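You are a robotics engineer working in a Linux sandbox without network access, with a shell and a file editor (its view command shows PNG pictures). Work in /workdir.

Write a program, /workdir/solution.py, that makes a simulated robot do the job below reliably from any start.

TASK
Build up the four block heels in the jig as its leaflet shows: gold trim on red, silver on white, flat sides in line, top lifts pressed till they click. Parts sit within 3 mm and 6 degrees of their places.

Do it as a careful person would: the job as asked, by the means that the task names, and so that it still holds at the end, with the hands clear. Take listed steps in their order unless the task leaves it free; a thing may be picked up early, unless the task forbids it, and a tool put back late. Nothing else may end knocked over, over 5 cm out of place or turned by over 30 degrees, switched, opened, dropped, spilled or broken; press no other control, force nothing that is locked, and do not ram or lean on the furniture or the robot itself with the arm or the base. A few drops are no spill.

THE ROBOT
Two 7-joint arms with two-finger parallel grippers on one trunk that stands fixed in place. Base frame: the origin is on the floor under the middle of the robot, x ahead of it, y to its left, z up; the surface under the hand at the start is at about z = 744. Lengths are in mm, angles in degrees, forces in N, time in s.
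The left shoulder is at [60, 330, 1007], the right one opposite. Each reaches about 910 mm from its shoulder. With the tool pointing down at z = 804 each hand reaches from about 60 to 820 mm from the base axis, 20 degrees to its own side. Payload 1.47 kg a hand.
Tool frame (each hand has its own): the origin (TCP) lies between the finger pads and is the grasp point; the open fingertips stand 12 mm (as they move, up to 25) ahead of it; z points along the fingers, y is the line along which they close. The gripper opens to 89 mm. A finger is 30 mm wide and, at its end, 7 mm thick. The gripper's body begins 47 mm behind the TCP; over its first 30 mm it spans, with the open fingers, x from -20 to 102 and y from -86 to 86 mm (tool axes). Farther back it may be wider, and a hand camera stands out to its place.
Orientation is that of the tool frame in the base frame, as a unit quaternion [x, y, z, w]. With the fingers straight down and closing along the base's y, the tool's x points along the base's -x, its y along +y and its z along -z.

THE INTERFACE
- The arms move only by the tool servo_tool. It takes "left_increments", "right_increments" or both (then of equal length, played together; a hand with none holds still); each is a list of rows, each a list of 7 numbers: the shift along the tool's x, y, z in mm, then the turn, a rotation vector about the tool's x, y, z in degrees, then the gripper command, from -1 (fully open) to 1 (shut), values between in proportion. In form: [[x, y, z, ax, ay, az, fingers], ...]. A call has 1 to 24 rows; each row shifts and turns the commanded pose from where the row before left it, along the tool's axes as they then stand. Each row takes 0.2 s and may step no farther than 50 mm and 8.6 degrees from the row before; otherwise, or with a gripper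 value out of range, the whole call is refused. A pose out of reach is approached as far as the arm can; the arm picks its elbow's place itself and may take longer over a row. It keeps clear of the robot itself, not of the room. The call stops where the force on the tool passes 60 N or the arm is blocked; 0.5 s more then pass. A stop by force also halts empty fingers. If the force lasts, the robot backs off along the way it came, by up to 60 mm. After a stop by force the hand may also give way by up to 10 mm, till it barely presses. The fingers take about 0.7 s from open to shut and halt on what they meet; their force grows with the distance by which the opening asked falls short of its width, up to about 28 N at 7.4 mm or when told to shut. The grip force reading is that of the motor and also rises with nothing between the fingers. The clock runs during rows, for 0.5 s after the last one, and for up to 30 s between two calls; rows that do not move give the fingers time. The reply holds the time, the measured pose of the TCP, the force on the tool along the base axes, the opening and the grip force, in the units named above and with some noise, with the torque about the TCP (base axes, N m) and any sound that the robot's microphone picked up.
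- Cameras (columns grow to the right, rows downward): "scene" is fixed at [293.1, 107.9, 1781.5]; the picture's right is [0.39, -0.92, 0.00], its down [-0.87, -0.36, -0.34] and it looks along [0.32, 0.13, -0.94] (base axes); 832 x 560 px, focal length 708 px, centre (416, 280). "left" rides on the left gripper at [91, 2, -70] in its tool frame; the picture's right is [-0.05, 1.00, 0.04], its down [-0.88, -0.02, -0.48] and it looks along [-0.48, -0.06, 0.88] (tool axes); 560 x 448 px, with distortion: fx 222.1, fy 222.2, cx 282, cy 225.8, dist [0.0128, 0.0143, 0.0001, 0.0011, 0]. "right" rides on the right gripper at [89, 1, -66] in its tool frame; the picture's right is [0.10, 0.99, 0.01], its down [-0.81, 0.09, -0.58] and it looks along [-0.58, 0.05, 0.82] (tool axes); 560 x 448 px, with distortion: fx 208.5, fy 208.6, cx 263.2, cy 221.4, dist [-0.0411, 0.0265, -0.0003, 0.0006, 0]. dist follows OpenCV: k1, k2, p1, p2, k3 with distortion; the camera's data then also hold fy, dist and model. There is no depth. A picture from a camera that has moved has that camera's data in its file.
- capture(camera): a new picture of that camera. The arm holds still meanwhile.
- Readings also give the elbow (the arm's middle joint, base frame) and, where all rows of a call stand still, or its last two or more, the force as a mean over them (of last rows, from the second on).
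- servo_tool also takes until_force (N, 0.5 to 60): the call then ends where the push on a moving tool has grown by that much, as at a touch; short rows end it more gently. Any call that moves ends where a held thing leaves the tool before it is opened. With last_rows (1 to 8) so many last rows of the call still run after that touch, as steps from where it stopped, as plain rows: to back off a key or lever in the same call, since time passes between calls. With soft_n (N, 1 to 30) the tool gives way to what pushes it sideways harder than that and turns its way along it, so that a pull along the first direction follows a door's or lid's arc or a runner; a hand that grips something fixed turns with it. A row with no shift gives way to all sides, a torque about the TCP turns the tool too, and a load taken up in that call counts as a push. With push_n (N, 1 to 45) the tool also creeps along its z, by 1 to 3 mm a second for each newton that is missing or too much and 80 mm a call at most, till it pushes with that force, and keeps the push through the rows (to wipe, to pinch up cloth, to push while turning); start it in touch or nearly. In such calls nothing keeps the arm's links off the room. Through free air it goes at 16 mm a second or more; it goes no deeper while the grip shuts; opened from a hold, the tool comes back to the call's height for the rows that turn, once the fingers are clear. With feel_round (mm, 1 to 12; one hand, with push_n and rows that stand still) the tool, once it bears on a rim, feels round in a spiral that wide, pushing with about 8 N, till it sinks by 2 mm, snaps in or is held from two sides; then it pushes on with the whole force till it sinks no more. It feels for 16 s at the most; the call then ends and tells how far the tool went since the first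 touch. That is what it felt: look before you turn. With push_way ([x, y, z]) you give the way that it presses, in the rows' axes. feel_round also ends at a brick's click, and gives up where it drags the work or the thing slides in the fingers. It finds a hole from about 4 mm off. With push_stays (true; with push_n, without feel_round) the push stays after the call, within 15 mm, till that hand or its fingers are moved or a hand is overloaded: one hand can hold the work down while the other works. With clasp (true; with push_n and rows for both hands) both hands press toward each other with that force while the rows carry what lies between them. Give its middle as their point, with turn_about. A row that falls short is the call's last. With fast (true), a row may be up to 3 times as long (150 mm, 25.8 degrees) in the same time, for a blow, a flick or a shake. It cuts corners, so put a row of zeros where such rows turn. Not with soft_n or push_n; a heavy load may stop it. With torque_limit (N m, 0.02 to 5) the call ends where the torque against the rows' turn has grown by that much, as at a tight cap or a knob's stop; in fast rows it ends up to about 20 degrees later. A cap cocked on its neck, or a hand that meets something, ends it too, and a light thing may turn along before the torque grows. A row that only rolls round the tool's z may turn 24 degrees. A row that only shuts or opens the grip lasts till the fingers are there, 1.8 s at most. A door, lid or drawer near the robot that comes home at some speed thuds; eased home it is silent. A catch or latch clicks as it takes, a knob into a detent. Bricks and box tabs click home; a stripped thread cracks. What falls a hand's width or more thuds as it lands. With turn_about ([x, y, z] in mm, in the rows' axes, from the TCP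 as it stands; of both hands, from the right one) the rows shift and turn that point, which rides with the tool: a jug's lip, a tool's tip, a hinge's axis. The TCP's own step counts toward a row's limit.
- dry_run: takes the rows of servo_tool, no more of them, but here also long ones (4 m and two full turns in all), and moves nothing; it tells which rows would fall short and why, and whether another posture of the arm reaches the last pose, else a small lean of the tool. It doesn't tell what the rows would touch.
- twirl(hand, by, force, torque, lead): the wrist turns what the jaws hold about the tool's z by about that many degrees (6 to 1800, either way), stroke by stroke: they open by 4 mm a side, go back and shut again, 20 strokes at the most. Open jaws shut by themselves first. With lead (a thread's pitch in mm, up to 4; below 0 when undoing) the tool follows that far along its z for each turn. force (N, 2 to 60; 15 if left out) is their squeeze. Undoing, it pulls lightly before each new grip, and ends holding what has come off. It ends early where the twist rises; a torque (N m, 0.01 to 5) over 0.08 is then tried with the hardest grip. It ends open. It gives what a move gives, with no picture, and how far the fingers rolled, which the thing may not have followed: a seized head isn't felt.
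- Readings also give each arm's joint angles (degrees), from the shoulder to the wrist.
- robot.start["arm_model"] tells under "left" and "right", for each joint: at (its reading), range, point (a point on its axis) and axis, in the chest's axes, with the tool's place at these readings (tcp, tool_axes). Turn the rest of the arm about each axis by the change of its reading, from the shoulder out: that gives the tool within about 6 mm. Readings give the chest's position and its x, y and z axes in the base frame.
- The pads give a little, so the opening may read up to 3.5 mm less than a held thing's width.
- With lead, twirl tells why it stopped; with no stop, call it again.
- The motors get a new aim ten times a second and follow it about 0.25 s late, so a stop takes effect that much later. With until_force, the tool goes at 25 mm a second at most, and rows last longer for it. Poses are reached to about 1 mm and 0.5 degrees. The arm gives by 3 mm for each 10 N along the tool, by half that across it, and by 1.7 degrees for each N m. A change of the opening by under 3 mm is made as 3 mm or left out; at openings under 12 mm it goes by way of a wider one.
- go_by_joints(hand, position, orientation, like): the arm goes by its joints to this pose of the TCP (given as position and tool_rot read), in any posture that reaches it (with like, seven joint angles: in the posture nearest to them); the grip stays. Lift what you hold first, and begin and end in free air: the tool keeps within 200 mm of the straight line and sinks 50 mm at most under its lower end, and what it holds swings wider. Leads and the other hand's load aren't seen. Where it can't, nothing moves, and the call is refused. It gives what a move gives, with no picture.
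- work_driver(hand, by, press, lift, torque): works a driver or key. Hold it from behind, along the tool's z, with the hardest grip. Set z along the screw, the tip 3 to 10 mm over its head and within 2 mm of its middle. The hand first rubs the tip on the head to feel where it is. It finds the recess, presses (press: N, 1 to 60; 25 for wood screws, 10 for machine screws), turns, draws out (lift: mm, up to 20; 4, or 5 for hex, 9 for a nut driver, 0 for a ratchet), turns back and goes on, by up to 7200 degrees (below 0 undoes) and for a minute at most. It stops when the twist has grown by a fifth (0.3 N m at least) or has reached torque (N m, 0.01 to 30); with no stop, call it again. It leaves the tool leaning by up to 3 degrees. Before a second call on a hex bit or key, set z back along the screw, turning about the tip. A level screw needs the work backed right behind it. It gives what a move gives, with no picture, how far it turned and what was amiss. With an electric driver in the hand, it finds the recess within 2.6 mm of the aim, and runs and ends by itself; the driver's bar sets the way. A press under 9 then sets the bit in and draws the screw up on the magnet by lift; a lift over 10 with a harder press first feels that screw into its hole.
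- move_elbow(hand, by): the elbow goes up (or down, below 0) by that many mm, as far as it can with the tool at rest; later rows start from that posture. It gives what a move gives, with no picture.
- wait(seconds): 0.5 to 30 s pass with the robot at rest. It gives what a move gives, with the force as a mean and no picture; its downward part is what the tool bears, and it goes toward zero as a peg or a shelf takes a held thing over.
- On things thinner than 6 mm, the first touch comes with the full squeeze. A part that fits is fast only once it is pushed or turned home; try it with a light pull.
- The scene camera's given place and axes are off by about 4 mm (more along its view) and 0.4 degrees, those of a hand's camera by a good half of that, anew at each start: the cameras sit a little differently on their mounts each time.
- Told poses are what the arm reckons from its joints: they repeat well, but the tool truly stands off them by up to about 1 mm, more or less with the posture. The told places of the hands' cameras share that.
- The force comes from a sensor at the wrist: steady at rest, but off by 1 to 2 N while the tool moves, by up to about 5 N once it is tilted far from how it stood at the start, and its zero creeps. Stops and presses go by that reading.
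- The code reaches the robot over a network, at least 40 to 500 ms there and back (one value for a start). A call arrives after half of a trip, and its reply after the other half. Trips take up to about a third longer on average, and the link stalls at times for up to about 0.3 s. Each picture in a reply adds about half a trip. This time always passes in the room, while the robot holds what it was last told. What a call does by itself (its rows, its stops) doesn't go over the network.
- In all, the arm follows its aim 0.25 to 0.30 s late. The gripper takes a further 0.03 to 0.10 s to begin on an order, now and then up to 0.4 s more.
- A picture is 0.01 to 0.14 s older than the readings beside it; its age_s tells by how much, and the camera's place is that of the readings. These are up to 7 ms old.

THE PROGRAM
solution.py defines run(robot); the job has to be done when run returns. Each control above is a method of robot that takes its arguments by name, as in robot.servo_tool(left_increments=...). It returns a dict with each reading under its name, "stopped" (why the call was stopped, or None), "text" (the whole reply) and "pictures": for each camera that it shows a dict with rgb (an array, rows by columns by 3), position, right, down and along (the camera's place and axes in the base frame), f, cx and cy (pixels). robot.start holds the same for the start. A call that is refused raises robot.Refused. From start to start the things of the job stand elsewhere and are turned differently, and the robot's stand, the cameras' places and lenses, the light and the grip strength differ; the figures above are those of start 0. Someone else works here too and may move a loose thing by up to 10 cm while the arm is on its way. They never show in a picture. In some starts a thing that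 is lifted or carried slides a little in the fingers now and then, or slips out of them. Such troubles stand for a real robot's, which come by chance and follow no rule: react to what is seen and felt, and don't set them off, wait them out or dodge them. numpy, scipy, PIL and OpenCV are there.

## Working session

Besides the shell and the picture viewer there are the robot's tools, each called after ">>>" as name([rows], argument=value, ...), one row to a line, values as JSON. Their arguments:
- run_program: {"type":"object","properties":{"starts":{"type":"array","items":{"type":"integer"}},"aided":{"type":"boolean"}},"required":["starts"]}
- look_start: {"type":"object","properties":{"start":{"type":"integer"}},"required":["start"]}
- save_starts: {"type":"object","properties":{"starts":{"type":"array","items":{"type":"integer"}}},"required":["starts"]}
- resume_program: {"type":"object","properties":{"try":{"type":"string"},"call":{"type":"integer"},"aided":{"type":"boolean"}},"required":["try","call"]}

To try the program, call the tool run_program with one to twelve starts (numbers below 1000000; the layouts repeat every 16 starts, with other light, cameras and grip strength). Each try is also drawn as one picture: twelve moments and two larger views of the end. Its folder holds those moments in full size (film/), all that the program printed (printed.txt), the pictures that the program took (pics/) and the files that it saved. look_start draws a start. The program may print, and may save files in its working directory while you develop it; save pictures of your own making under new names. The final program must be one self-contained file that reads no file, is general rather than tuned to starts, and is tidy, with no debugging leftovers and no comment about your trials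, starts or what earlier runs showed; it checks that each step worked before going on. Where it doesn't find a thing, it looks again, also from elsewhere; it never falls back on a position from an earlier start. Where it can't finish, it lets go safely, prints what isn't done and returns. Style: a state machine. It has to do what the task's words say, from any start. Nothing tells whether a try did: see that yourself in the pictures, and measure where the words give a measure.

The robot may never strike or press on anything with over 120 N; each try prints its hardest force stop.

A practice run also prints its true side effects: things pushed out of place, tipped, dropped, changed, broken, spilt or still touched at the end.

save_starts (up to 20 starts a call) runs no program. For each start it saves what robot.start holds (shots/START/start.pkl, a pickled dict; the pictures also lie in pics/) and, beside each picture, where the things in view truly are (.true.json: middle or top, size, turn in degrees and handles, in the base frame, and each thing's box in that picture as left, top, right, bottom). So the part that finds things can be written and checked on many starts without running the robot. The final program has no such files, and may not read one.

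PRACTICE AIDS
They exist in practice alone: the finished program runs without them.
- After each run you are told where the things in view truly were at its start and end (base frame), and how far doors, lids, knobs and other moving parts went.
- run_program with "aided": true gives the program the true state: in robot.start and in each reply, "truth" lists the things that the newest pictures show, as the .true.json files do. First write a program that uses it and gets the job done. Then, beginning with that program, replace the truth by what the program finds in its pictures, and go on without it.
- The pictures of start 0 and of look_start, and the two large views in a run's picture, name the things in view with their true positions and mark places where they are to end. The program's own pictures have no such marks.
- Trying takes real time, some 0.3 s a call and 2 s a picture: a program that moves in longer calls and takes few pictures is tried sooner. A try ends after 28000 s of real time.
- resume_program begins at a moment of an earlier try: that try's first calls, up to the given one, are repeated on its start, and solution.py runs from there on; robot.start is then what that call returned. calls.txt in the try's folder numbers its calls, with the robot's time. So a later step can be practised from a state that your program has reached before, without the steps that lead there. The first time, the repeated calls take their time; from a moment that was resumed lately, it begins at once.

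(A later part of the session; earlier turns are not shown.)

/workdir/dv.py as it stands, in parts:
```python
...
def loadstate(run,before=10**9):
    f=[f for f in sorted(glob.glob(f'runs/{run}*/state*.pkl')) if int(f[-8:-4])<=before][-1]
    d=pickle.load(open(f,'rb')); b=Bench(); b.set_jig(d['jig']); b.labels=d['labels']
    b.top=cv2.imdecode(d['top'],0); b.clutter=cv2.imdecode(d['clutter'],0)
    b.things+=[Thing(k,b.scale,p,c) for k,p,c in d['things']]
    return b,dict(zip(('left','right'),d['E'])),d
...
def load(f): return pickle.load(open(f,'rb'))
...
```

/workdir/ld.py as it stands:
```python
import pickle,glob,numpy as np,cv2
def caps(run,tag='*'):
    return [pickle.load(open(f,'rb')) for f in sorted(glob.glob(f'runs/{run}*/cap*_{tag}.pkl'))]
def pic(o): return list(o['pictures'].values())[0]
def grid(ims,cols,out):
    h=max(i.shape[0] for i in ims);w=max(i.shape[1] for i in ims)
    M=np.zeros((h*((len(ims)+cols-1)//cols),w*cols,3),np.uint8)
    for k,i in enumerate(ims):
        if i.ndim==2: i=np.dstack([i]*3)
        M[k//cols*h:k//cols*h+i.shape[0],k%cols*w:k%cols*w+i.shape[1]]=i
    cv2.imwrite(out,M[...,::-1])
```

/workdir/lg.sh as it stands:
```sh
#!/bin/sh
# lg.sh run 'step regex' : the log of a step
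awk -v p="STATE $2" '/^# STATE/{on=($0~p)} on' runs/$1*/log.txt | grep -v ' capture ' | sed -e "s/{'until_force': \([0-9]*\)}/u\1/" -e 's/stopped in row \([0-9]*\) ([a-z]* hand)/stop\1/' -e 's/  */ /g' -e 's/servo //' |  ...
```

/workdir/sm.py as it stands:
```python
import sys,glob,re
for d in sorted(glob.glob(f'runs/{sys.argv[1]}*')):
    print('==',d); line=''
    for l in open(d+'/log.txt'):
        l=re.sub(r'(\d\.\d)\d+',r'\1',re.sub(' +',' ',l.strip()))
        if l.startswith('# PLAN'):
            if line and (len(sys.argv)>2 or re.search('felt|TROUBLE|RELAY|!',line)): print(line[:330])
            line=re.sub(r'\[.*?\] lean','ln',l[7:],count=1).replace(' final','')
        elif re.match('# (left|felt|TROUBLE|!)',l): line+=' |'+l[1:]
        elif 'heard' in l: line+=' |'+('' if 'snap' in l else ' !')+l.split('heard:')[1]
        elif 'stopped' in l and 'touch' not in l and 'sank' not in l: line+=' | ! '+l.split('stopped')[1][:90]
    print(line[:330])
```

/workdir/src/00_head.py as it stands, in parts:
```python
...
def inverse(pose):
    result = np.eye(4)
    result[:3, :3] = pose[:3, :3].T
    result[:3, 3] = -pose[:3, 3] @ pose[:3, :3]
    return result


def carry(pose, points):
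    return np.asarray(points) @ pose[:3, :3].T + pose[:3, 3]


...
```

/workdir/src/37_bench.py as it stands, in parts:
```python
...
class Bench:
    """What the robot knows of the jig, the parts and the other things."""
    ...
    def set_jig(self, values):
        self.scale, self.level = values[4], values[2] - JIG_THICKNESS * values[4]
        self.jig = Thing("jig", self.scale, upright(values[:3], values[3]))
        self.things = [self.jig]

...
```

>>> run_program(starts=[9,10,12,13,14,15], aided=true)

```text
start 9: the program ran to its end; ended at 1053 s after 599 calls; force stops 0; side effects: none; picture: runs/019_start9/film.png
truly, at the start (base frame, mm): keeper bar middle [649.0, 28.0, 752.0], turned -86.0 degrees; red block heel middle [499.0, 219.0, 768.0], turned 6.0 degrees; steel heel tube middle [744.0, 181.0, 768.0], turned -84.0 degrees; gold trim plate middle [475.0, 63.0, 750.0], turned 137.0 degrees; red block heel middle [557.0, 246.0, 768.0], turned 171.0 degrees; steel heel tube middle [749.0, 151.0, 768.0], turned -105.0 degrees; gold trim plate middle [606.0, -209.0, 750.0], turned 164.0 degrees; white block heel middle [399.0, -65.0, 768.0], turned 20.0 degrees; steel heel tube middle [755.0, 121.0, 768.0], turned 140.0 degrees; silver trim plate middle [661.0, 307.0, 750.0], turned -160.0 degrees; white block heel middle [437.0, 9.0, 768.0], turned -132.0 degrees; steel heel tube middle [761.0, 90.0, 768.0], turned -180.0 degrees; silver trim plate middle [519.0, -333.0, 750.0], turned -23.0 degrees; top lift middle [583.0, 190.0, 754.0], turned -172.0 degrees; top lift middle [751.0, -316.0, 754.0], turned -73.0 degrees; top lift middle [466.0, -218.0, 754.0], turned 43.0 degrees
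truly, at the end (base frame, mm): keeper bar middle [539.0, -1.0, 764.0], turned -89.0 degrees; red block heel middle [570.0, 34.0, 779.0], turned -90.0 degrees; gold trim plate middle [569.0, 104.0, 805.0], turned -89.0 degrees; red block heel middle [569.0, 104.0, 779.0], turned -89.0 degrees; steel heel tube middle [571.0, 34.0, 791.0], turned -139.0 degrees; gold trim plate middle [570.0, 34.0, 805.0], turned -87.0 degrees; white block heel middle [573.0, -104.0, 779.0], turned -89.0 degrees; steel heel tube middle [572.0, -35.0, 791.0], turned 64.0 degrees; silver trim plate middle [571.0, -34.0, 805.0], turned -89.0 degrees; white block heel middle [571.0, -35.0, 779.0], turned -89.0 degrees; silver trim plate middle [573.0, -104.0, 805.0], turned -90.0 degrees; top lift middle [570.0, 104.0, 807.0], turned -91.0 degrees; top lift middle [751.0, -316.0, 754.0], turned -73.0 degrees; top lift middle [570.0, 34.0, 807.0], turned -90.0 degrees; top lift middle [572.0, -35.0, 807.0], turned -90.0 degrees
lift 4: no hand can get at the part
lift 4: no hand can get at the part
lift 4: no hand can get at the part
lift 4: no hand can get at the part
lift 4: no hand can get at the part
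lift 4: no hand can get at the part
lift 4: no hand can get at the part
lift 4: no hand can get at the part
lift 4: no hand can get at the part
lift 4: no hand can get at the part
Not done: lift 4

start 10: the program ran to its end; ended at 674 s after 354 calls; force stops 0; side effects: none; picture: runs/019_start10/film.png
truly, at the start (base frame, mm): keeper bar middle [670.0, 86.0, 748.0], turned -95.0 degrees; red block heel middle [337.0, -21.0, 763.0], turned 173.0 degrees; steel heel tube middle [735.0, 240.0, 764.0], turned -30.0 degrees; gold trim plate middle [816.0, 345.0, 746.0], turned -74.0 degrees; red block heel middle [445.0, 113.0, 763.0], turned -81.0 degrees; steel heel tube middle [734.0, 209.0, 764.0], turned 76.0 degrees; gold trim plate middle [587.0, 396.0, 746.0], turned -159.0 degrees; white block heel middle [688.0, 329.0, 763.0], turned 98.0 degrees; steel heel tube middle [734.0, 179.0, 764.0], turned 103.0 degrees; silver trim plate middle [629.0, -321.0, 746.0], turned 89.0 degrees; white block heel middle [548.0, 339.0, 763.0], turned -166.0 degrees; steel heel tube middle [734.0, 148.0, 764.0], turned -130.0 degrees; silver trim plate middle [518.0, -262.0, 746.0], turned -47.0 degrees; top lift middle [672.0, -143.0, 750.0], turned -20.0 degrees; top lift middle [787.0, -206.0, 750.0], turned 98.0 degrees; top lift middle [577.0, -320.0, 750.0], turned 8.0 degrees
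truly, at the end (base frame, mm): keeper bar middle [553.0, 94.0, 759.0], turned -88.0 degrees; red block heel middle [585.0, 129.0, 775.0], turned -89.0 degrees; gold trim plate middle [871.0, 319.0, 746.0], turned -78.0 degrees; red block heel middle [583.0, 198.0, 775.0], turned -89.0 degrees; gold trim plate middle [584.0, 198.0, 800.0], turned -88.0 degrees; white block heel middle [589.0, -8.0, 775.0], turned -88.0 degrees; steel heel tube middle [587.0, 61.0, 786.0], turned 85.0 degrees; silver trim plate middle [629.0, -321.0, 746.0], turned 89.0 degrees; white block heel middle [587.0, 61.0, 775.0], turned -88.0 degrees; steel heel tube middle [589.0, -8.0, 786.0], turned -127.0 degrees; silver trim plate middle [518.0, -262.0, 746.0], turned -47.0 degrees; top lift middle [672.0, -143.0, 750.0], turned -20.0 degrees; top lift middle [787.0, -206.0, 750.0], turned 98.0 degrees; top lift middle [577.0, -320.0, 750.0], turned 8.0 degrees; top lift middle [619.0, -171.0, 750.0], turned 1.0 degrees
trim 2: the part is not where it was
trim 2: no hand can get at the part
trim 2: no hand can get at the part
trim 2: no hand can get at the part
trim 2: no hand can get at the part
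trim 2: no hand can get at the part
trim 2: no hand can get at the part
trim 2: no hand can get at the part
trim 2: no hand can get at the part
trim 2: no hand can get at the part
Not done: trim 2, trim 3, trim 4, lift 1, lift 2, lift 3, lift 4

start 12: the program ran to its end; ended at 382 s after 216 calls; force stops 0; side effects: none; picture: runs/019_start12/film.png
truly, at the start (base frame, mm): keeper bar middle [714.0, 75.0, 746.0], turned -86.0 degrees; red block heel middle [714.0, 337.0, 762.0], turned -44.0 degrees; steel heel tube middle [765.0, 210.0, 762.0], turned 93.0 degrees; gold trim plate middle [410.0, 214.0, 744.0], turned -125.0 degrees; red block heel middle [816.0, 299.0, 762.0], turned 92.0 degrees; steel heel tube middle [772.0, 179.0, 762.0], turned 143.0 degrees; gold trim plate middle [506.0, 108.0, 744.0], turned 107.0 degrees; white block heel middle [464.0, 43.0, 762.0], turned 94.0 degrees; steel heel tube middle [779.0, 148.0, 762.0], turned -155.0 degrees; silver trim plate middle [471.0, -130.0, 744.0], turned -130.0 degrees; white block heel middle [602.0, -201.0, 762.0], turned 33.0 degrees; steel heel tube middle [785.0, 117.0, 762.0], turned 134.0 degrees; silver trim plate middle [379.0, 74.0, 744.0], turned -33.0 degrees; top lift middle [700.0, -189.0, 748.0], turned 176.0 degrees; top lift middle [463.0, 148.0, 748.0], turned 121.0 degrees; top lift middle [538.0, -86.0, 748.0], turned -106.0 degrees
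truly, at the end (base frame, mm): keeper bar middle [579.0, 65.0, 768.0], turned -90.0 degrees; red block heel middle [625.0, 159.0, 774.0], turned -92.0 degrees; steel heel tube middle [765.0, 210.0, 762.0], turned 93.0 degrees; gold trim plate middle [410.0, 214.0, 744.0], turned -125.0 degrees; red block heel middle [622.0, 88.0, 774.0], turned -85.0 degrees; steel heel tube middle [772.0, 179.0, 762.0], turned 143.0 degrees; gold trim plate middle [506.0, 108.0, 744.0], turned 107.0 degrees; white block heel middle [618.0, 16.0, 774.0], turned -87.0 degrees; steel heel tube middle [779.0, 148.0, 762.0], turned -155.0 degrees; silver trim plate middle [471.0, -130.0, 744.0], turned -130.0 degrees; white block heel middle [616.0, -55.0, 774.0], turned -92.0 degrees; steel heel tube middle [785.0, 117.0, 762.0], turned 134.0 degrees; silver trim plate middle [379.0, 74.0, 744.0], turned -33.0 degrees; top lift middle [700.0, -189.0, 748.0], turned 176.0 degrees; top lift middle [463.0, 148.0, 748.0], turned 121.0 degrees; top lift middle [538.0, -86.0, 748.0], turned -106.0 degrees
keeper: it did not go in
keeper: it is not in its place
keeper: the part is not in sight
Not done: keeper, tube 1, tube 2, tube 3, tube 4, trim 1, trim 2, trim 3, trim 4, lift 1, lift 2, lift 3, lift 4

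start 13: the program ran to its end; ended at 258 s after 156 calls; force stops 0; side effects: none; picture: runs/019_start13/film.png
truly, at the start (base frame, mm): keeper bar middle [743.0, 102.0, 747.0], turned -88.0 degrees; red block heel middle [529.0, -27.0, 764.0], turned -157.0 degrees; steel heel tube middle [820.0, 250.0, 764.0], turned 161.0 degrees; gold trim plate middle [674.0, 298.0, 744.0], turned -113.0 degrees; red block heel middle [524.0, -149.0, 764.0], turned 150.0 degrees; steel heel tube middle [824.0, 216.0, 764.0], turned -71.0 degrees; gold trim plate middle [745.0, 392.0, 744.0], turned -5.0 degrees; white block heel middle [536.0, 194.0, 764.0], turned -11.0 degrees; steel heel tube middle [828.0, 182.0, 764.0], turned -19.0 degrees; silver trim plate middle [536.0, -324.0, 744.0], turned 110.0 degrees; white block heel middle [424.0, 261.0, 764.0], turned 22.0 degrees; steel heel tube middle [833.0, 148.0, 764.0], turned -138.0 degrees; silver trim plate middle [610.0, -137.0, 744.0], turned 78.0 degrees; top lift middle [784.0, -242.0, 749.0], turned 17.0 degrees; top lift middle [589.0, -191.0, 749.0], turned 122.0 degrees; top lift middle [485.0, 80.0, 749.0], turned -137.0 degrees
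truly, at the end (base frame, mm): keeper bar middle [743.0, 102.0, 747.0], turned -88.0 degrees; red block heel middle [642.0, 195.0, 777.0], turned -96.0 degrees; steel heel tube middle [820.0, 250.0, 764.0], turned 161.0 degrees; gold trim plate middle [674.0, 298.0, 744.0], turned -113.0 degrees; red block heel middle [635.0, 118.0, 777.0], turned -95.0 degrees; steel heel tube middle [824.0, 216.0, 764.0], turned -71.0 degrees; gold trim plate middle [745.0, 392.0, 744.0], turned -5.0 degrees; white block heel middle [583.0, 100.0, 777.0], turned -37.0 degrees; steel heel tube middle [828.0, 182.0, 764.0], turned -19.0 degrees; silver trim plate middle [536.0, -324.0, 744.0], turned 110.0 degrees; white block heel middle [628.0, 43.0, 777.0], turned -95.0 degrees; steel heel tube middle [833.0, 148.0, 764.0], turned -138.0 degrees; silver trim plate middle [610.0, -137.0, 744.0], turned 78.0 degrees; top lift middle [784.0, -242.0, 749.0], turned 17.0 degrees; top lift middle [589.0, -191.0, 749.0], turned 122.0 degrees; top lift middle [485.0, 80.0, 749.0], turned -137.0 degrees
heel 4: the left arm was stopped on its way
heel 4: the part is not in sight
Not done: heel 4, keeper, tube 1, tube 2, tube 3, tube 4, trim 1, trim 2, trim 3, trim 4, lift 1, lift 2, lift 3, lift 4

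start 14: the program ran to its end; ended at 601 s after 363 calls; force stops 0; side effects: none; picture: runs/019_start14/film.png
truly, at the start (base frame, mm): keeper bar middle [662.0, 236.0, 754.0], turned -97.0 degrees; red block heel middle [473.0, 518.0, 770.0], turned 113.0 degrees; steel heel tube middle [747.0, 325.0, 770.0], turned 104.0 degrees; gold trim plate middle [794.0, 516.0, 752.0], turned 101.0 degrees; red block heel middle [394.0, 359.0, 770.0], turned 32.0 degrees; steel heel tube middle [747.0, 294.0, 770.0], turned 22.0 degrees; gold trim plate middle [557.0, -133.0, 752.0], turned 122.0 degrees; white block heel middle [568.0, -58.0, 770.0], turned -25.0 degrees; steel heel tube middle [748.0, 263.0, 770.0], turned -46.0 degrees; silver trim plate middle [639.0, 479.0, 752.0], turned -109.0 degrees; white block heel middle [345.0, 173.0, 770.0], turned 122.0 degrees; steel heel tube middle [748.0, 232.0, 770.0], turned -11.0 degrees; silver trim plate middle [661.0, -223.0, 752.0], turned -112.0 degrees; top lift middle [754.0, 417.0, 756.0], turned -3.0 degrees; top lift middle [744.0, 102.0, 763.0], turned -119.0 degrees; top lift middle [625.0, -18.0, 756.0], turned -5.0 degrees
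truly, at the end (base frame, mm): keeper bar middle [534.0, 178.0, 766.0], turned -92.0 degrees; red block heel middle [569.0, 283.0, 782.0], turned -92.0 degrees; gold trim plate middle [794.0, 516.0, 752.0], turned 101.0 degrees; red block heel middle [568.0, 213.0, 782.0], turned -92.0 degrees; steel heel tube middle [568.0, 213.0, 793.0], turned 62.0 degrees; gold trim plate middle [571.0, 282.0, 807.0], turned -92.0 degrees; white block heel middle [564.0, 73.0, 782.0], turned -92.0 degrees; steel heel tube middle [566.0, 143.0, 793.0], turned -41.0 degrees; silver trim plate middle [639.0, 479.0, 752.0], turned -109.0 degrees; white block heel middle [566.0, 142.0, 782.0], turned -91.0 degrees; steel heel tube middle [565.0, 72.0, 793.0], turned -8.0 degrees; silver trim plate middle [661.0, -223.0, 752.0], turned -112.0 degrees; top lift middle [754.0, 417.0, 756.0], turned -3.0 degrees; top lift middle [744.0, 102.0, 763.0], turned -119.0 degrees; top lift middle [625.0, -18.0, 756.0], turned -5.0 degrees; top lift middle [683.0, -116.0, 756.0], turned -123.0 degrees
trim 2: no hand can get at the part
trim 2: no hand can get at the part
trim 2: no hand can get at the part
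trim 2: no hand can get at the part
trim 2: no hand can get at the part
trim 2: no hand can get at the part
trim 2: no hand can get at the part
trim 2: no hand can get at the part
trim 2: no hand can get at the part
trim 2: no hand can get at the part
Not done: trim 2, trim 3, trim 4, lift 1, lift 2, lift 3, lift 4

start 15: the program ran to its end; ended at 1249 s after 656 calls; force stops 0; side effects: none; picture: runs/019_start15/film.png
truly, at the start (base frame, mm): keeper bar middle [785.0, -78.0, 747.0], turned -82.0 degrees; red block heel middle [602.0, 244.0, 762.0], turned -66.0 degrees; steel heel tube middle [791.0, 260.0, 763.0], turned 145.0 degrees; gold trim plate middle [780.0, 391.0, 744.0], turned 169.0 degrees; red block heel middle [568.0, -82.0, 762.0], turned 141.0 degrees; steel heel tube middle [775.0, 233.0, 763.0], turned -119.0 degrees; gold trim plate middle [572.0, 114.0, 744.0], turned 129.0 degrees; white block heel middle [664.0, -289.0, 762.0], turned 12.0 degrees; steel heel tube middle [759.0, 207.0, 763.0], turned -121.0 degrees; silver trim plate middle [404.0, -219.0, 744.0], turned -43.0 degrees; white block heel middle [432.0, 104.0, 762.0], turned -131.0 degrees; steel heel tube middle [742.0, 180.0, 763.0], turned 15.0 degrees; silver trim plate middle [644.0, -402.0, 744.0], turned 152.0 degrees; top lift middle [694.0, -233.0, 749.0], turned -19.0 degrees; top lift middle [479.0, -181.0, 749.0], turned -90.0 degrees; top lift middle [765.0, -292.0, 749.0], turned -60.0 degrees
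truly, at the end (base frame, mm): keeper bar middle [642.0, -2.0, 759.0], turned -87.0 degrees; red block heel middle [669.0, 105.0, 774.0], turned -87.0 degrees; gold trim plate middle [669.0, 106.0, 800.0], turned -87.0 degrees; red block heel middle [674.0, 35.0, 774.0], turned -89.0 degrees; gold trim plate middle [674.0, 35.0, 800.0], turned -85.0 degrees; white block heel middle [680.0, -106.0, 774.0], turned -88.0 degrees; steel heel tube middle [677.0, -36.0, 786.0], turned -116.0 degrees; silver trim plate middle [677.0, -36.0, 800.0], turned -87.0 degrees; white block heel middle [677.0, -36.0, 774.0], turned -87.0 degrees; steel heel tube middle [680.0, -106.0, 786.0], turned -1.0 degrees; silver trim plate middle [680.0, -107.0, 800.0], turned -88.0 degrees; top lift middle [669.0, 105.0, 802.0], turned -87.0 degrees; top lift middle [523.0, -95.0, 750.0], turned 114.0 degrees; top lift middle [674.0, 35.0, 802.0], turned -88.0 degrees; top lift middle [893.0, -186.0, 749.0], turned -18.0 degrees
heel 1: the part is not where it was
lift 1: it did not go in
lift 2: the fingers did not get the part
lift 3: no hand can get at the part
lift 3: no hand can get at the part
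lift 3: no hand can get at the part
lift 3: no hand can get at the part
lift 3: no hand can get at the part
lift 3: no hand can get at the part
lift 3: no hand can get at the part
lift 3: no hand can get at the part
lift 3: no hand can get at the part
lift 3: no hand can get at the part
Not done: lift 3, lift 4
```

```bash
cd /workdir
python3 sm.py 019 | cut -c1-300; ./lg.sh 019_start13 'heel 4' | head -40
```

```text
== runs/019_start10
tube 1 left ln 0 0 yaw 0 | left 25.2 | felt [ 0.7 0.1 11.8 ]
tube 3 left ln 0 0 yaw 0 | left 26.1 | felt [ 0.8 0.2 12.1]
tube 4 left ln 0 0 yaw -40 | left 25.5 | felt [-0.9 -0.1 11.6]
trim 2 left ln 16 16 yaw 0 | TROUBLE trim 2 approach the part is not where it was | ! lost at [816. 345. 741.] [([871.0, 319.0, 746.0], -78.0, 0)] | TROUBLE trim 2 choose no hand can get at the part | ! lost at [871. 318. 742.] [([871.0, 319.0, 746.0], -78.0, 0)] | TROUBLE trim 2 choose no hand can 
== runs/019_start12
keeper left ln 0 0 yaw -90 | left 20.2 | felt [ 0.4 -3.4 19.2] | TROUBLE keeper insert it did not go in | left 19.4 | felt [-8.1 3.5 13.1] | TROUBLE keeper check it is not in its place | ! lost at [587. 54. 750.] [([579.0, 65.0, 768.0], -90.0, 4)] | TROUBLE keeper search the part is not in sight
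== runs/019_start13
heel 4 left ln 0 0 yaw -90 | ! thud | stopped (left hand): the held thing left the tool; the commanded pose is now the measured one | TROUBLE heel 4 carry_over the left arm was stopped on its way | ! lost at [596. 96. 848.] [([642.0, 195.0, 777.0], -96.0, 0), ([635.0, 118.0, 777.0], -95.0, 0), ([583
== runs/019_start14
heel 3 left ln 0 0 yaw 0 | left -0.2 | ! straighten | ! straighten
tube 3 left ln 0 0 yaw -60 | left 25.5 | felt [ 0.2 -0.2 11.8]
tube 4 left ln 0 0 yaw -60 | left 26.6 | felt [ 0.4 0.2 11.4]
trim 1 left ln 0 0 yaw 0 | left -0.4 | TROUBLE trim 2 choose no hand can get at the part | ! lost at [794. 516. 747.] [([794.0, 516.0, 752.0], 101.0, 0)] | TROUBLE trim 2 choose no hand can get at the part | ! lost at [794. 516. 748.] [([794.0, 516.0, 752.0], 101.0, 0)] | TROUBLE trim 2 choose no ha
== runs/019_start15
heel 1 left ln 0 0 yaw 0 | TROUBLE heel 1 approach the part is not where it was | ! lost at [602. 245. 741.] [([685.0, 245.0, 762.0], -75.0, 0)]
keeper right ln 12 12 yaw 90 RELAY [540. -55. 740.8]
keeper left ln 0 0 yaw -90 | left 15.7 | felt [-0.1 1.6 13.3 ] | left -1.2
tube 2 left ln 8 8 yaw 0 | left 25.7 | felt [ 0.8 -1.4 12.2 ]
tube 3 left ln 8 8 yaw 0 | left 26.0 | felt [ 0.0 -0.3 11.2]
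lift 1 right ln 11 11 yaw 0 RELAY [ 510. -130. 750.3] | !  in row 11 (right hand): the held thing left the tool; the commanded pose is now the measu | ! lost at [ 510. -130. 750.] [([523.0, -95.0, 750.0], 114.0, 180)]
lift 1 right ln 74 36 yaw 0 | left 11.1 | felt [ 0.3 0.2 11.2] | TROUBLE lift 1 insert it did not go in | left 1.4 | snap | left -0.6
lift 2 right ln 1 1 yaw 0 RELAY [ 705. -220. 750.5]
lift 2 left ln 35 0 yaw 0 | TROUBLE lift 2 grip the fingers did not get the part | ! lost at [ 706. -220. 751.] [([714.0, -217.0, 749.0], -128.0, 36)]
lift 2 right ln 0 0 yaw 0 RELAY [ 690. -235. 750.5]
lift 2 left ln 35 0 yaw 0 | left 8.1 | felt [-1.7 0.2 -1.6] | snap | left -1.1 | TROUBLE lift 3 choose no hand can get at the part | ! lost at [ 894. -187. 750.] [([893.0, -186.0, 749.0], -18.0, 36)] | TROUBLE lift 3 choose no hand can get at the part | ! lost at [ 894. -187. 751.] [([893.0, -186.0,
== runs/019_start9
tube 1 left ln 0 0 yaw -60 | left 24.0 | felt [-0.5 0.1 11.8]
tube 3 left ln 8 8 yaw 20 | left 24.5 | felt [ 0.2 -0.2 12.1]
tube 4 left ln 16 16 yaw -40 | left 25.3 | felt [-0.4 0.3 12.2]
trim 2 right ln 0 0 yaw 0 | left 4.6 | felt [-0.3 0.1 -1.6]
lift 1 left ln 35 0 yaw 0 | left 0.8 | ! straighten | snap | left 0.4
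lift 2 right ln 39 0 yaw 0 | left 0.8 | ! straighten | snap | left -2.2
lift 3 right ln 38 0 yaw 0 | left 1.8 | ! straighten | snap | left -2.4 | TROUBLE lift 4 choose no hand can get at the part | ! lost at [ 750. -316. 755.] [([751.0, -316.0, 754.0], -73.0, 36)] | TROUBLE lift 4 choose no hand can get at the part | ! lost at [ 749. -316. 756.] [([751.0, -316.0, 754.0]
# STATE heel 4 approach call 112
113 196.4 go_by l p [535.8, 194.8, 850.9] F [0.1, 0.2, 0.0] gap 49.9 0.0 
114 197.7 l [0. 0. 0.] p [535.8, 194.6, 850.5] F [-0.4, 0.4, -0.1] gap 56.0 0.0 
# seen heel share 0.85 moved [-0.75 0.05 0. ] turned [ 0. -0. -1.7] true-est [ 0.8 -0.7 1.5] yaw 2.0 tilt 0/0.0
116 200.2 l [-0.74 0.1 32. ] u5 p [535.7, 195.0, 818.2] F [0.2, 0.3, -0.1] gap 56.0 0.1 
# seen heel share 0.87 moved [-0.25 0.27 -0. ] turned [ 0. -0. 0.7] true-est [ 1. -0.9 1.5] yaw 1.3 tilt 0/0.0
118 201.8 l [-0.47 -0.1 14. ] u5 p [534.4, 195.2, 803.6] F [0.0, 0.4, 0.3] gap 56.0 0.0 
119 203.1 l [ 0.31 -0.05 9. ] u5 p [535.2, 194.9, 794.8] F [0.2, 0.2, 0.3] gap 56.0 0.1 
120 204.1 l [-0.09 -0.09 5. ] u5 p [535.2, 194.8, 790.4] F [-0.2, 0.4, 0.2] gap 56.0 0.0 
# STATE heel 4 grip call 120
121 205.5 l [0. 0. 0.] p [535.1, 194.8, 790.5] F [-0.3, 0.4, 0.2] gap 41.6 27.6 
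# held heel share 0.76 moved [ 0.28 -0.22 -0. ] turned [0.1 0.2 1.1] true-est [ 1. -0.8 1.7] yaw 0.4 tilt 0/0.1
123 207.8 l [ -0.13 0.03 -60. ] p [534.9, 195.0, 850.3] F [-0.3, 0.5, -1.3] gap 41.6 27.7 
# STATE heel 4 carry_over call 123
124 208.9 go_by l p [535.3, 194.9, 890.2] F [-0.4, 0.2, -0.6] gap 41.6 27.6 
125 210.4 go_by l p [598.8, 96.4, 900.4] F [0.9, -0.9, 0.5] gap 0.0 21.1 heard: thud | stopped (left hand): the held thing left the tool; the commanded pose is now the measured one
# TROUBLE heel 4 carry_over the left arm was stopped on its way
# STATE heel 4 recover call 125
126 211.5 l [ 0.25 -0.04 -0.39] p [595.9, 96.2, 900.6] F [-0.4, 0.4, -0.1] gap 0.0 20.4 
# STATE heel 4 search call 126
127 214.0 go_by l p [596.3, 96.9, 1037.4] F [-0.2, 0.6, -0.2] gap 0.0 20.9 
128 215.1 go_by l p [596.2, 96.0, 947.0] F [-0.1, 0.5, -0.1] gap 0.0 21.4 
130 218.1 go_by l p [596.3, 96.0, 947.0] F [0.0, 0.4, 0.3] gap 0.0 20.7 
132 221.2 go_by l p [596.2, 96.4, 947.3] F [-0.4, 0.4, 0.3] gap 0.0 21.5 
# ! lost at [596. 96. 848.] [([642.0, 195.0, 777.0], -96.0, 0), ([635.0, 118.0, 777.0], -95.0, 0), ([583.0, 100.0, 777.0], -37.0, 0), ([628.0, 43.0, 777.0], -95.0, 0)]
134 226.9 go_by l p [334.8, 107.5, 1033.6] F [-0.1, 0.1, 0.2] gap 0.0 21.3 
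136 229.7 go_by l p [615.0, 93.9, 1034.6] F [-0.4, 0.2, 0.2] gap 0.0 21.2 
138 231.1 go_by l p [609.8, 313.4, 1034.6] F [-0.6, 0.4, -0.1] gap 0.0 20.7 
140 234.2 go_by l p [321.1, 314.6, 1034.1] F [-0.2, 0.5, 0.2] gap 0.0 20.8 
142 236.0 go_by l p [331.0, 517.1, 1033.9] F [-0.1, 0.2, 0.2] gap 0.0 20.8 
144 238.9 go_by l p [613.6, 531.2, 1034.1] F [-0.5, 0.4, 0.0] gap 0.0 21.0 
146 240.9 go_by l p [148.9, 680.2, 1082.4] F [-0.1, 0.4, 0.3] gap 0.0 19.9 
147 243.0 go_by r p [331.1, -402.1, 1034.4] F [0.6, 0.3, 0.5] gap 89.0 0.0 
149 246.0 go_by r p [619.5, -408.3, 1033.6] F [0.8, 0.0, 0.5] gap 89.0 0.0 
151 247.6 go_by r p [622.0, -186.3, 1033.9] F [0.2, -0.1, 0.3] gap 89.0 0.1 
153 250.6 go_by r p [338.0, -196.2, 1033.6] F [0.3, 0.3, 0.1] gap 89.0 0.0 
# TROUBLE heel 4 search the part is not in sight
# STATE heel 4 recover call 154
# STATE heel 4 finish call 154
155 255.2 go_by r p [361.7, -469.5, 1063.7] F [0.7, -0.1, 0.3] gap 89.0 0.0 
```

```bash
cd /workdir && ./lg.sh 019_start12 'keeper' | head -60; grep 'error' runs/019_start12/log.txt
```

```text
# STATE keeper approach call 144
145 251.4 go_by r p [524.3, -542.2, 1003.0] F [0.0, 0.1, 0.2] gap 47.2 0.0 
146 253.9 go_by r p [150.1, -679.8, 1082.1] F [0.0, 0.0, 0.4] gap 47.2 0.0 
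147 255.8 go_by l p [547.0, 576.1, 1036.4] F [0.2, -0.1, -0.3] gap 46.8 0.1 
148 258.3 go_by l p [701.1, 81.2, 898.6] F [0.2, -0.1, -0.3] gap 46.8 0.1 
# seen keeper share 0.96 moved [ 0.13 -0.36 -0.01] turned [-0. 0. 0.] true-est [-0.1 0.9 0.7] yaw 0.0 tilt 0/0.1
150 260.9 go_by l p [714.0, 75.9, 829.0] F [-0.1, 0.0, -0.2] gap 46.8 0.0 
151 262.9 l [0. 0. 0.] p [714.3, 74.2, 829.4] F [0.0, 0.1, -0.2] gap 29.5 0.1 
# seen keeper share 1.00 moved [ 0.68 -5.25 -0.01] turned [-0. -0. -0.] true-est [-0.8 6.1 0.7] yaw 0.0 tilt 0/0.1
153 265.7 l [ 5.31 -0.29 32. ] u5 p [714.6, 68.9, 796.4] F [0.0, 0.0, 0.0] gap 29.5 0.0 
# seen keeper share 0.91 moved [ 0.01 -2.24 -0.01] turned [0. 0. 0.1] true-est [-0.8 8.4 0.7] yaw -0.0 tilt 0/0.1
155 267.4 l [ 2.3 0.06 14. ] u5 p [714.2, 66.3, 782.8] F [0.0, 0.2, -0.2] gap 29.5 0.1 
156 268.7 l [-0.11 -0.31 9. ] u5 p [714.8, 66.5, 773.7] F [0.1, 0.1, -0.3] gap 29.5 0.1 
157 269.7 l [-0.05 -0.02 5. ] u5 p [714.8, 66.7, 768.2] F [0.1, 0.2, -0.1] gap 29.5 0.1 
# STATE keeper grip call 157
158 271.0 l [0. 0. 0.] p [714.9, 66.5, 768.6] F [-0.1, -0.2, -0.1] gap 18.0 27.7 
# held keeper share 0.66 moved [-0.03 -0.03 0. ] turned [-0. -1.1 0.1] true-est [-1. 8.6 0.5] yaw 0.1 tilt 0/1.2
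160 273.5 l [ 0.01 0.11 -60. ] p [714.8, 66.9, 828.8] F [0.0, 0.0, -1.2] gap 18.0 27.4 
# STATE keeper carry_over call 160
161 275.3 go_by l p [586.4, 53.7, 849.0] F [-0.1, -0.1, -1.3] gap 17.5 27.9 
162 276.1 l [-0.23 0.04 12. ] p [586.3, 54.2, 836.6] F [-0.3, 0.2, -1.4] gap 17.5 27.6 
# held keeper share 0.69 moved [0.1 0.11 0.03] turned [ 0. 1.4 -0.1] true-est [0.6 8.3 0.1] yaw 0.3 tilt 1/1.4
# seen jig share 0.93 moved [ 0.02 -0.03 -0.01] turned [ 0. 0. -0.] 
# spot [0. 0.]
# STATE keeper insert call 163
164 278.7 l [ 0.44 -0.05 28.59] u5 p [587.1, 53.5, 808.0] F [0.2, 0.0, -1.2] gap 17.5 27.9 
165 279.6 l [0.05 0.09 3. ] u5 p [587.0, 53.8, 805.4] F [0.0, 0.2, -1.2] gap 17.5 27.8 
166 280.4 l [0.2 0.04 3. ] u5 p [587.0, 53.7, 802.5] F [0.1, 0.0, -1.1] gap 17.5 28.3 
167 282.0 l [0.18 0.06 9.12] u4 p [587.4, 53.8, 800.3] F [-0.1, 0.5, 0.2] gap 17.5 28.1 stop5: touch
# left 20.209060786242503
168 299.2 l [0. 0. 0.] {'push_n': 6, 'feel_round': 3, 'push_way': [0.0059400442160937065, 0.004313248980490933, 0.9999730555159702]} p [587.7, 49.9, 799.3] F [0.6, 0.7, 4.1] gap 17.5 28.0 th
169 300.3 l [-0.13 -0.09 -1.89] p [587.5, 49.9, 799.3] F [0.4, 0.1, 0.4] gap 17.5 28.3 
170 301.5 l [ 0.03 -0.02 5.95] u4 p [587.4, 50.0, 799.3] F [0.0, 0.3, 0.1] gap 17.5 28.2 stop3: touch
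# felt [ 0.46 -3.45 19.21]
# TROUBLE keeper insert it did not go in
# STATE keeper recover call 170
171 304.0 l [ -0.25 0.13 -45. ] p [587.1, 49.6, 844.6] F [0.1, 0.0, -1.3] gap 17.5 28.3 
# STATE keeper carry_over call 171
172 304.9 go_by l p [586.7, 53.7, 848.3] F [0.1, -0.2, -1.3] gap 17.5 28.4 
173 305.8 l [ 0.07 0.04 12. ] p [586.4, 53.6, 837.1] F [0.0, 0.0, -1.1] gap 17.5 27.9 
# held keeper share 0.73 moved [-0.03 0.01 -0.03] turned [-0. 1. 0.1] true-est [0.4 8. 2.2] yaw 0.5 tilt 0/1.0
# seen jig share 0.90 moved [-0.04 0.41 -0.01] turned [ 0. 0. -0.] 
# spot [0. 0.]
# STATE keeper insert call 174
175 308.3 l [ 0.49 0.13 28.65] u5 p [587.0, 52.9, 808.0] F [0.1, -0.1, -1.2] gap 17.5 28.0 
176 309.1 l [-0.15 0.07 3. ] u5 p [587.0, 53.4, 805.6] F [0.3, 0.0, -1.1] gap 17.5 27.9 
177 310.0 l [0.1 0.07 3. ] u5 p [586.9, 53.6, 802.0] F [0.1, 0.1, -1.2] gap 17.5 27.9 
178 311.8 l [0.33 0.03 9.12] u4 p [587.2, 53.3, 799.5] F [0.3, 0.3, 0.4] gap 18.0 27.8 stop6: touch
# left 19.449174532775032
179 326.0 l [0. 0. 0.] {'push_n': 6, 'feel_round': 5, 'push_way': [0.02209648072546882, 0.0033686045221017584, 0.9997501678135021]} p [578.2, 57.5, 788.8] F [0.0, -0.1, 0.2] gap 17.5 28.0 th
180 327.4 l [-0.11 -0.03 -4.51] u4 p [578.7, 56.9, 793.2] F [0.1, 0.0, -1.5] gap 17.5 27.8 
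# felt [-8.19 3.56 13.15]
# STATE keeper release call 180
181 328.7 l [0. 0. 0.] p [578.8, 56.9, 793.3] F [0.1, 0.1, -0.5] gap 25.2 0.1 
182 330.3 l [ -1.06 -0.35 -49.99] p [578.0, 57.1, 842.6] F [0.0, 0.0, -0.3] gap 25.2 0.1 
# STATE keeper check call 182
# seen keeper share 0.24 moved [ 3.46 0.8 -0. ] turned [ 0. -0. 8.1] true-est [-11.4 10.1 11.2] yaw -5.7 tilt 4/0.0
184 331.8 go_by l p [587.2, 54.0, 860.3] F [-0.2, 0.3, -0.3] gap 25.2 0.1 
186 335.8 go_by l p [586.8, 54.7, 860.3] F [-0.1, -0.2, -0.4] gap 25.2 0.0 
# seen keeper share 0.31 moved [ 4.88 -0.36 0. ] turned [-0. 0. 0.5] true-est [-12.8 11.3 11.2] yaw 1.8 tilt 4/0.0
# error [-0.54 -0.17  0.  ] 0.46221560456306326
# error [-0.71  0.06 -0.  ] 2.4137242792139473
# error [-0.7  -0.63 -0.  ] 0.04603860441123709
# error [-0.05 -0.1  -0.  ] 0.8315606329564329
```

```bash
cd /workdir && ls runs/019_start13/lost* runs/019_start15/lost* | head; python3 - <<'EOF'
import cv2,glob,numpy as np
a=cv2.imread(glob.glob('/workdir/runs/019_start13/lost*')[0]); b=cv2.imread(sorted(glob.glob('/workdir/runs/019_start15/lost*'))[1])
print(a.shape,b.shape)
w=1400
cv2.imwrite('/workdir/v/a.png',np.vstack([cv2.resize(i,(w,int(i.shape[0]*w/i.shape[1])),interpolation=cv2.INTER_AREA) for i in(a,b)]))
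EOF
```

```text
runs/019_start13/lost0133.jpg
runs/019_start15/lost0057.jpg
runs/019_start15/lost0425.jpg
runs/019_start15/lost0525.jpg
runs/019_start15/lost0597.jpg
runs/019_start15/lost0604.jpg
runs/019_start15/lost0611.jpg
runs/019_start15/lost0618.jpg
runs/019_start15/lost0625.jpg
runs/019_start15/lost0632.jpg
(448, 1680, 3) (448, 1680, 3)
```

View /workdir/v/a.png

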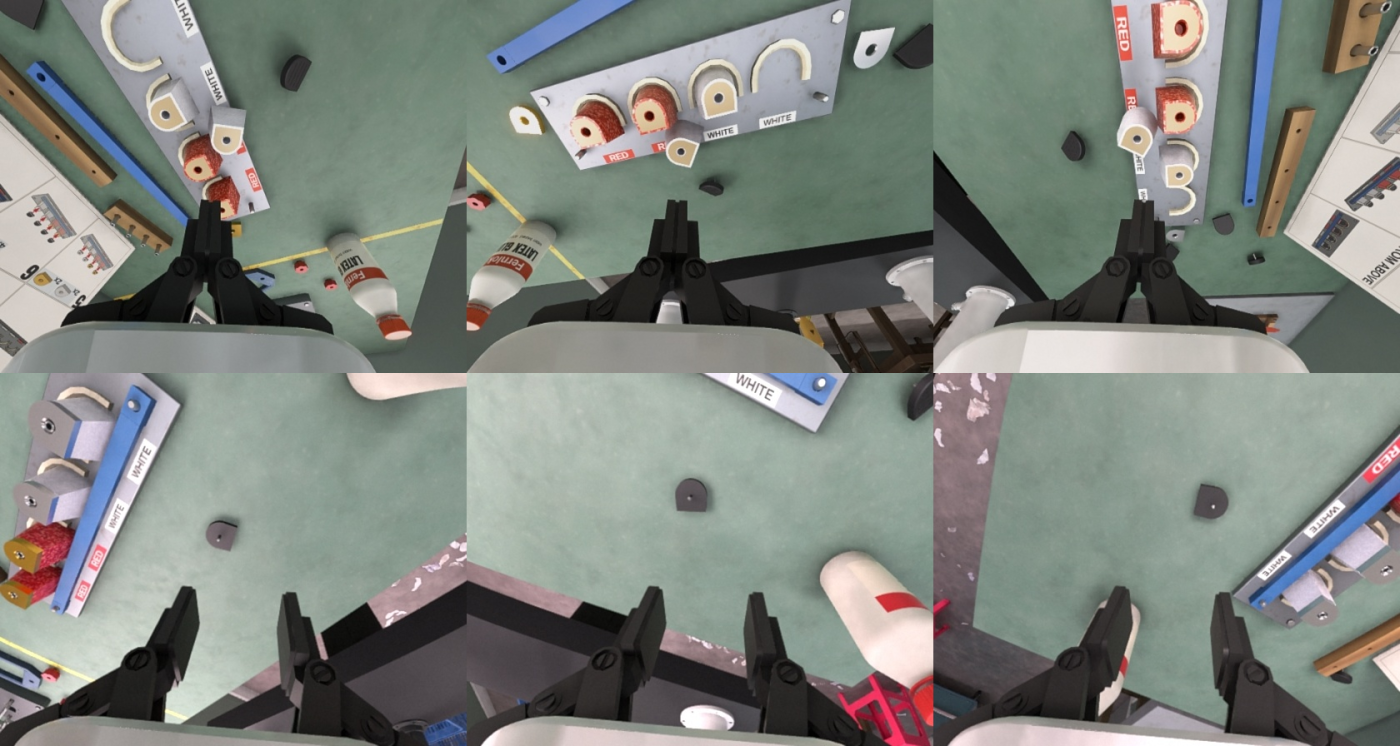

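```bash
cd /workdir && cat > t.py <<'EOF'
from dv import *
for run in sorted(glob.glob('runs/01[6789]_*')):
    try: b,E,d=loadstate(run[5:]+'/',70) if False else loadstate(run[5:],70)
    except Exception as e: continue
    f=sorted(glob.glob(run+'/state*.pkl'))
    if not f: continue
    d=pickle.load(open(f[0],'rb')); b=Bench(); b.set_jig(d['jig'])
    k=[p for kk,p,c in d['things'] if kk=='keeper']
    if not k: continue
    P=inverse(b.jig.pose)@k[0]; s=b.scale
    e=carry(P,[[0,-159*s,0],[0,0,0],[0,159*s,0]])
    print(run[5:],'gap',(e[:,0]-(47.5+8.65)*s).round(),'y',e[:,1].round(),'half',round(169*s))
EOF
python3 t.py; ./lg.sh 019_start15 'lift 1' 150 | sed -n '10,75p'
```

```text
016_start3 gap [65. 34.  3.] y [-247.  -80.   87.] half 181
016_start5 gap [12. 29. 46.] y [-245.  -88.   68.] half 167
017_start0 gap [12. 14. 15.] y [-183.  -24.  135.] half 169
017_start1 gap [ 7. 15. 22.] y [-107.   64.  236.] half 183
017_start2 gap [66. 35.  4.] y [-142.   31.  203.] half 186
017_start6 gap [17. 35. 52.] y [-98.  60. 217.] half 168
017_start7 gap [53. 31.  9.] y [-192.  -23.  145.] half 181
018_start0 gap [12. 13. 15.] y [-183.  -24.  135.] half 169
018_start11 gap [19. 30. 40.] y [-160.    2.  163.] half 172
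018_start4 gap [2. 4. 5.] y [-190.  -15.  161.] half 187
018_start8 gap [ 4. 10. 16.] y [-185.  -11.  163.] half 185
019_start10 gap [10. 29. 47.] y [-167.  -12.  142.] half 166
019_start12 gap [53. 35. 17.] y [-135.   26.  187.] half 172
019_start13 gap [69. 47. 24.] y [-142.   32.  206.] half 187
019_start14 gap [21. 37. 53.] y [-98.  61. 219.] half 169
019_start15 gap [63. 49. 36.] y [-243.  -83.   76.] half 170
019_start9 gap [31. 21. 12.] y [-130.   27.  185.] half 168
# STATE lift 1 grip call 409
410 717.8 r [0. 0. 0.] p [465.5, -181.2, 775.1] F [0.3, 0.3, 0.0] gap 31.9 27.2 
# held lift share 0.68 moved [0.36 0.37 0.07] turned [ 0.1 -0.2 -0.6] true-est [-0.9 1. -0.2] yaw -1.2 tilt 36/35.0
412 720.5 r [ 10.9 0.39 -59. ] p [466.0, -180.6, 835.6] F [0.5, 0.0, -0.3] gap 31.9 27.2 
# STATE lift 1 put_down call 412
413 722.3 go_by r p [465.6, -179.9, 975.7] F [0.4, 0.3, -0.2] gap 31.9 27.3 
414 725.8 go_by r p [518.0, -117.7, 974.8] F [0.0, -0.1, -0.1] gap 31.9 26.9 
415 727.2 go_by r p [518.3, -118.2, 834.5] F [-0.1, -0.1, -0.6] gap 31.9 27.4 
416 729.8 r [-12.68 -0.07 62.73] u4 p [517.7, -117.7, 805.0] F [0.4, 0.6, -0.2] gap 2.1 3.0 stop11: the held thing left the tool; the commanded pose i
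417 731.5 r [0. 0. 0.] p [517.5, -117.9, 805.0] F [0.6, 0.2, 0.0] gap 46.4 0.0 
418 733.2 r [ 11.88 0.07 -58.81] p [517.6, -117.9, 865.5] F [0.4, 0.3, 0.0] gap 46.4 0.0 
# seen lift share 0.12 moved [-3.49 -3.18 0. ] turned [ 0.2 -0. 6.4] true-est [16.9 39. 1.1] yaw -41.9 tilt 180/35.9
# STATE lift 1 search call 419
420 736.3 go_by r p [510.3, -129.8, 910.8] F [0.6, 0.1, -0.4] gap 46.4 0.0 
422 739.4 go_by r p [509.9, -130.0, 911.3] F [0.4, 0.4, -0.3] gap 46.4 0.1 
424 742.9 go_by r p [510.2, -130.2, 910.8] F [0.4, 0.3, -0.1] gap 46.4 0.1 
# ! lost at [ 510. -130. 750.] [([523.0, -95.0, 750.0], 114.0, 180)]
# STATE lift 1 choose call 425
# PLAN lift 1 right [ 694.04 -234.27 751.09] lean 74 36 yaw 0 final
# STATE lift 1 approach call 425
426 749.6 go_by r p [510.2, -130.2, 1039.4] F [0.4, 0.5, -0.1] gap 46.4 0.0 
427 752.2 go_by r p [686.5, -256.5, 1046.7] F [0.4, 0.7, -0.5] gap 46.4 0.0 
428 753.7 go_by r p [686.9, -255.2, 833.4] F [0.4, 1.2, 0.0] gap 46.4 0.1 
429 754.9 r [0. 0. 0.] p [686.8, -255.6, 833.6] F [0.3, 1.0, -0.1] gap 46.4 0.1 
# seen lift share 0.94 moved [-0.14 -0.92 0. ] turned [-0.1 -0.1 0.1] true-est [-0.2 1.3 -0.6] yaw -0.4 tilt 36/37.1
431 757.7 r [-30.93 0.39 8.13] u5 p [686.8, -257.2, 800.9] F [0.8, 0.6, -0.2] gap 46.4 0.0 
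# seen lift share 1.00 moved [-0.08 0.15 0.01] turned [-0.2 -0.1 -0.5] true-est [-0.1 1.1 -0.6] yaw -0.1 tilt 36/37.0
433 759.7 r [-13.32 -0.32 4.12] u5 p [686.7, -256.9, 787.3] F [0.5, 0.9, -0.4] gap 46.4 0.1 
434 761.1 r [-8.63 -0.1 2.56] u5 p [686.2, -257.2, 778.9] F [0.6, 0.9, 0.0] gap 46.4 0.1 
435 762.3 r [-4.73 0.08 1.63] u5 p [685.8, -257.1, 773.7] F [0.3, 0.9, -0.2] gap 46.4 0.0 
# STATE lift 1 grip call 435
436 763.7 r [0. 0. 0.] p [686.0, -257.2, 772.6] F [0.6, 0.9, 0.0] gap 31.9 27.4 
# held lift share 0.90 moved [0.1 0.35 0.34] turned [-0.4 0. 0.1] true-est [-1.3 1.8 -0.5] yaw 0.5 tilt 36/36.8
438 766.6 r [ 57.57 -0.15 -16.89] p [686.3, -257.1, 833.1] F [0.3, 1.0, -0.5] gap 31.9 28.2 
# STATE lift 1 carry_over call 438
439 769.1 go_by r p [686.0, -257.0, 1045.8] F [0.6, 1.0, -0.6] gap 31.9 28.5 
440 772.6 go_by r p [662.4, -104.3, 960.2] F [0.7, 0.7, -0.6] gap 31.9 28.0 
441 775.4 go_by r p [664.2, 105.8, 1046.9] F [0.3, 0.4, -0.5] gap 31.9 28.0 
442 776.8 go_by r p [663.9, 105.0, 877.4] F [0.8, 0.5, -0.5] gap 31.9 28.2 
# held lift share 0.86 moved [0.18 0.15 0.17] turned [ 0.2 -0.6 -0.2] true-est [-0.4 1.3 -1.6] yaw -0.0 tilt 1/0.9
# spot [0. 0.]
# STATE lift 1 insert call 443
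444 779.2 r [-13.05 -0.09 16.41] u5 p [663.4, 105.5, 855.8] F [0.6, 0.9, -0.1] gap 32.3 27.8 
445 780.2 r [-1.96 0.03 2.28] u5 p [662.8, 105.8, 853.1] F [0.3, 0.7, -0.1] gap 32.8 27.8 
446 781.2 r [-1.74 0.2 2.45] u5 p [662.5, 106.0, 850.0] F [0.3, 0.5, 0.0] gap 32.8 28.0 
447 783.2 r [-9.81 0.39 13.24] u4 p [662.6, 105.3, 847.7] F [0.5, 0.6, 0.8] gap 32.8 28.0 stop6: touch
# left 11.14983949637076
448 800.8 r [0. 0. 0.] {'push_n': 6, 'feel_round': 3, 'push_way': [-0.6080809007975335, 0.006847070360918076, 0.7938455364318269]} p [663.8, 105.9, 84
449 802.1 r [ 1.09 -0.02 -1.81] p [663.6, 105.6, 847.8] F [0.0, 0.1, 3.6] gap 32.8 27.9 
450 803.3 r [ 0.78 0.04 -1.21] p [662.6, 105.3, 847.8] F [0.7, 0.8, 2.5] gap 32.8 28.9 
451 804.6 r [ 0.63 -0.05 -0.84] p [662.4, 105.4, 847.9] F [0.8, 0.9, 1.4] gap 32.8 28.5 
452 805.9 r [ 0.41 -0.06 -0.53] p [662.4, 105.4, 847.9] F [0.6, 0.8, 0.8] gap 32.8 27.7 
453 807.6 r [-8.73 0.05 11.39] u4 p [663.4, 105.7, 847.8] F [0.6, 0.6, 0.9] gap 32.8 27.4 stop5: touch
# felt [ 0.38 0.27 11.25]
# TROUBLE lift 1 insert it did not go in
# STATE lift 1 recover call 453
454 810.3 r [ 27.37 -0.16 -35.72] p [662.8, 104.7, 893.0] F [0.4, 0.5, -0.4] gap 32.8 27.5 
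# STATE lift 1 carry_over call 454
455 811.5 go_by r p [663.1, 106.3, 877.3] F [0.7, 1.1, 0.2] gap 32.8 27.6 
# held lift share 1.00 moved [-0.22 -0.39 -0.15] turned [-0.4 -0.4 0.6] true-est [ 0. 0.3 -2.1] yaw 0.8 tilt 0/0.4
# spot [0. 0.]
# STATE lift 1 insert call 456
457 813.9 r [-12.7 0.58 16.67] u5 p [663.4, 105.0, 855.6] F [0.3, 0.8, -0.3] gap 32.8 28.2 
458 814.9 r [-1.95 0.03 2.29] u5 p [663.4, 105.0, 853.4] F [0.6, 0.4, -0.1] gap 32.8 27.9 
459 815.9 r [-1.95 0.03 2.29] u5 p [663.5, 104.5, 849.9] F [0.6, 0.8, -0.2] gap 32.8 28.9 
460 819.2 r [-10.23 -0.18 12.92] u4 p [663.6, 105.5, 838.0] F [0.5, 0.5, 1.0] gap 32.8 27.7 stop11: touch
```

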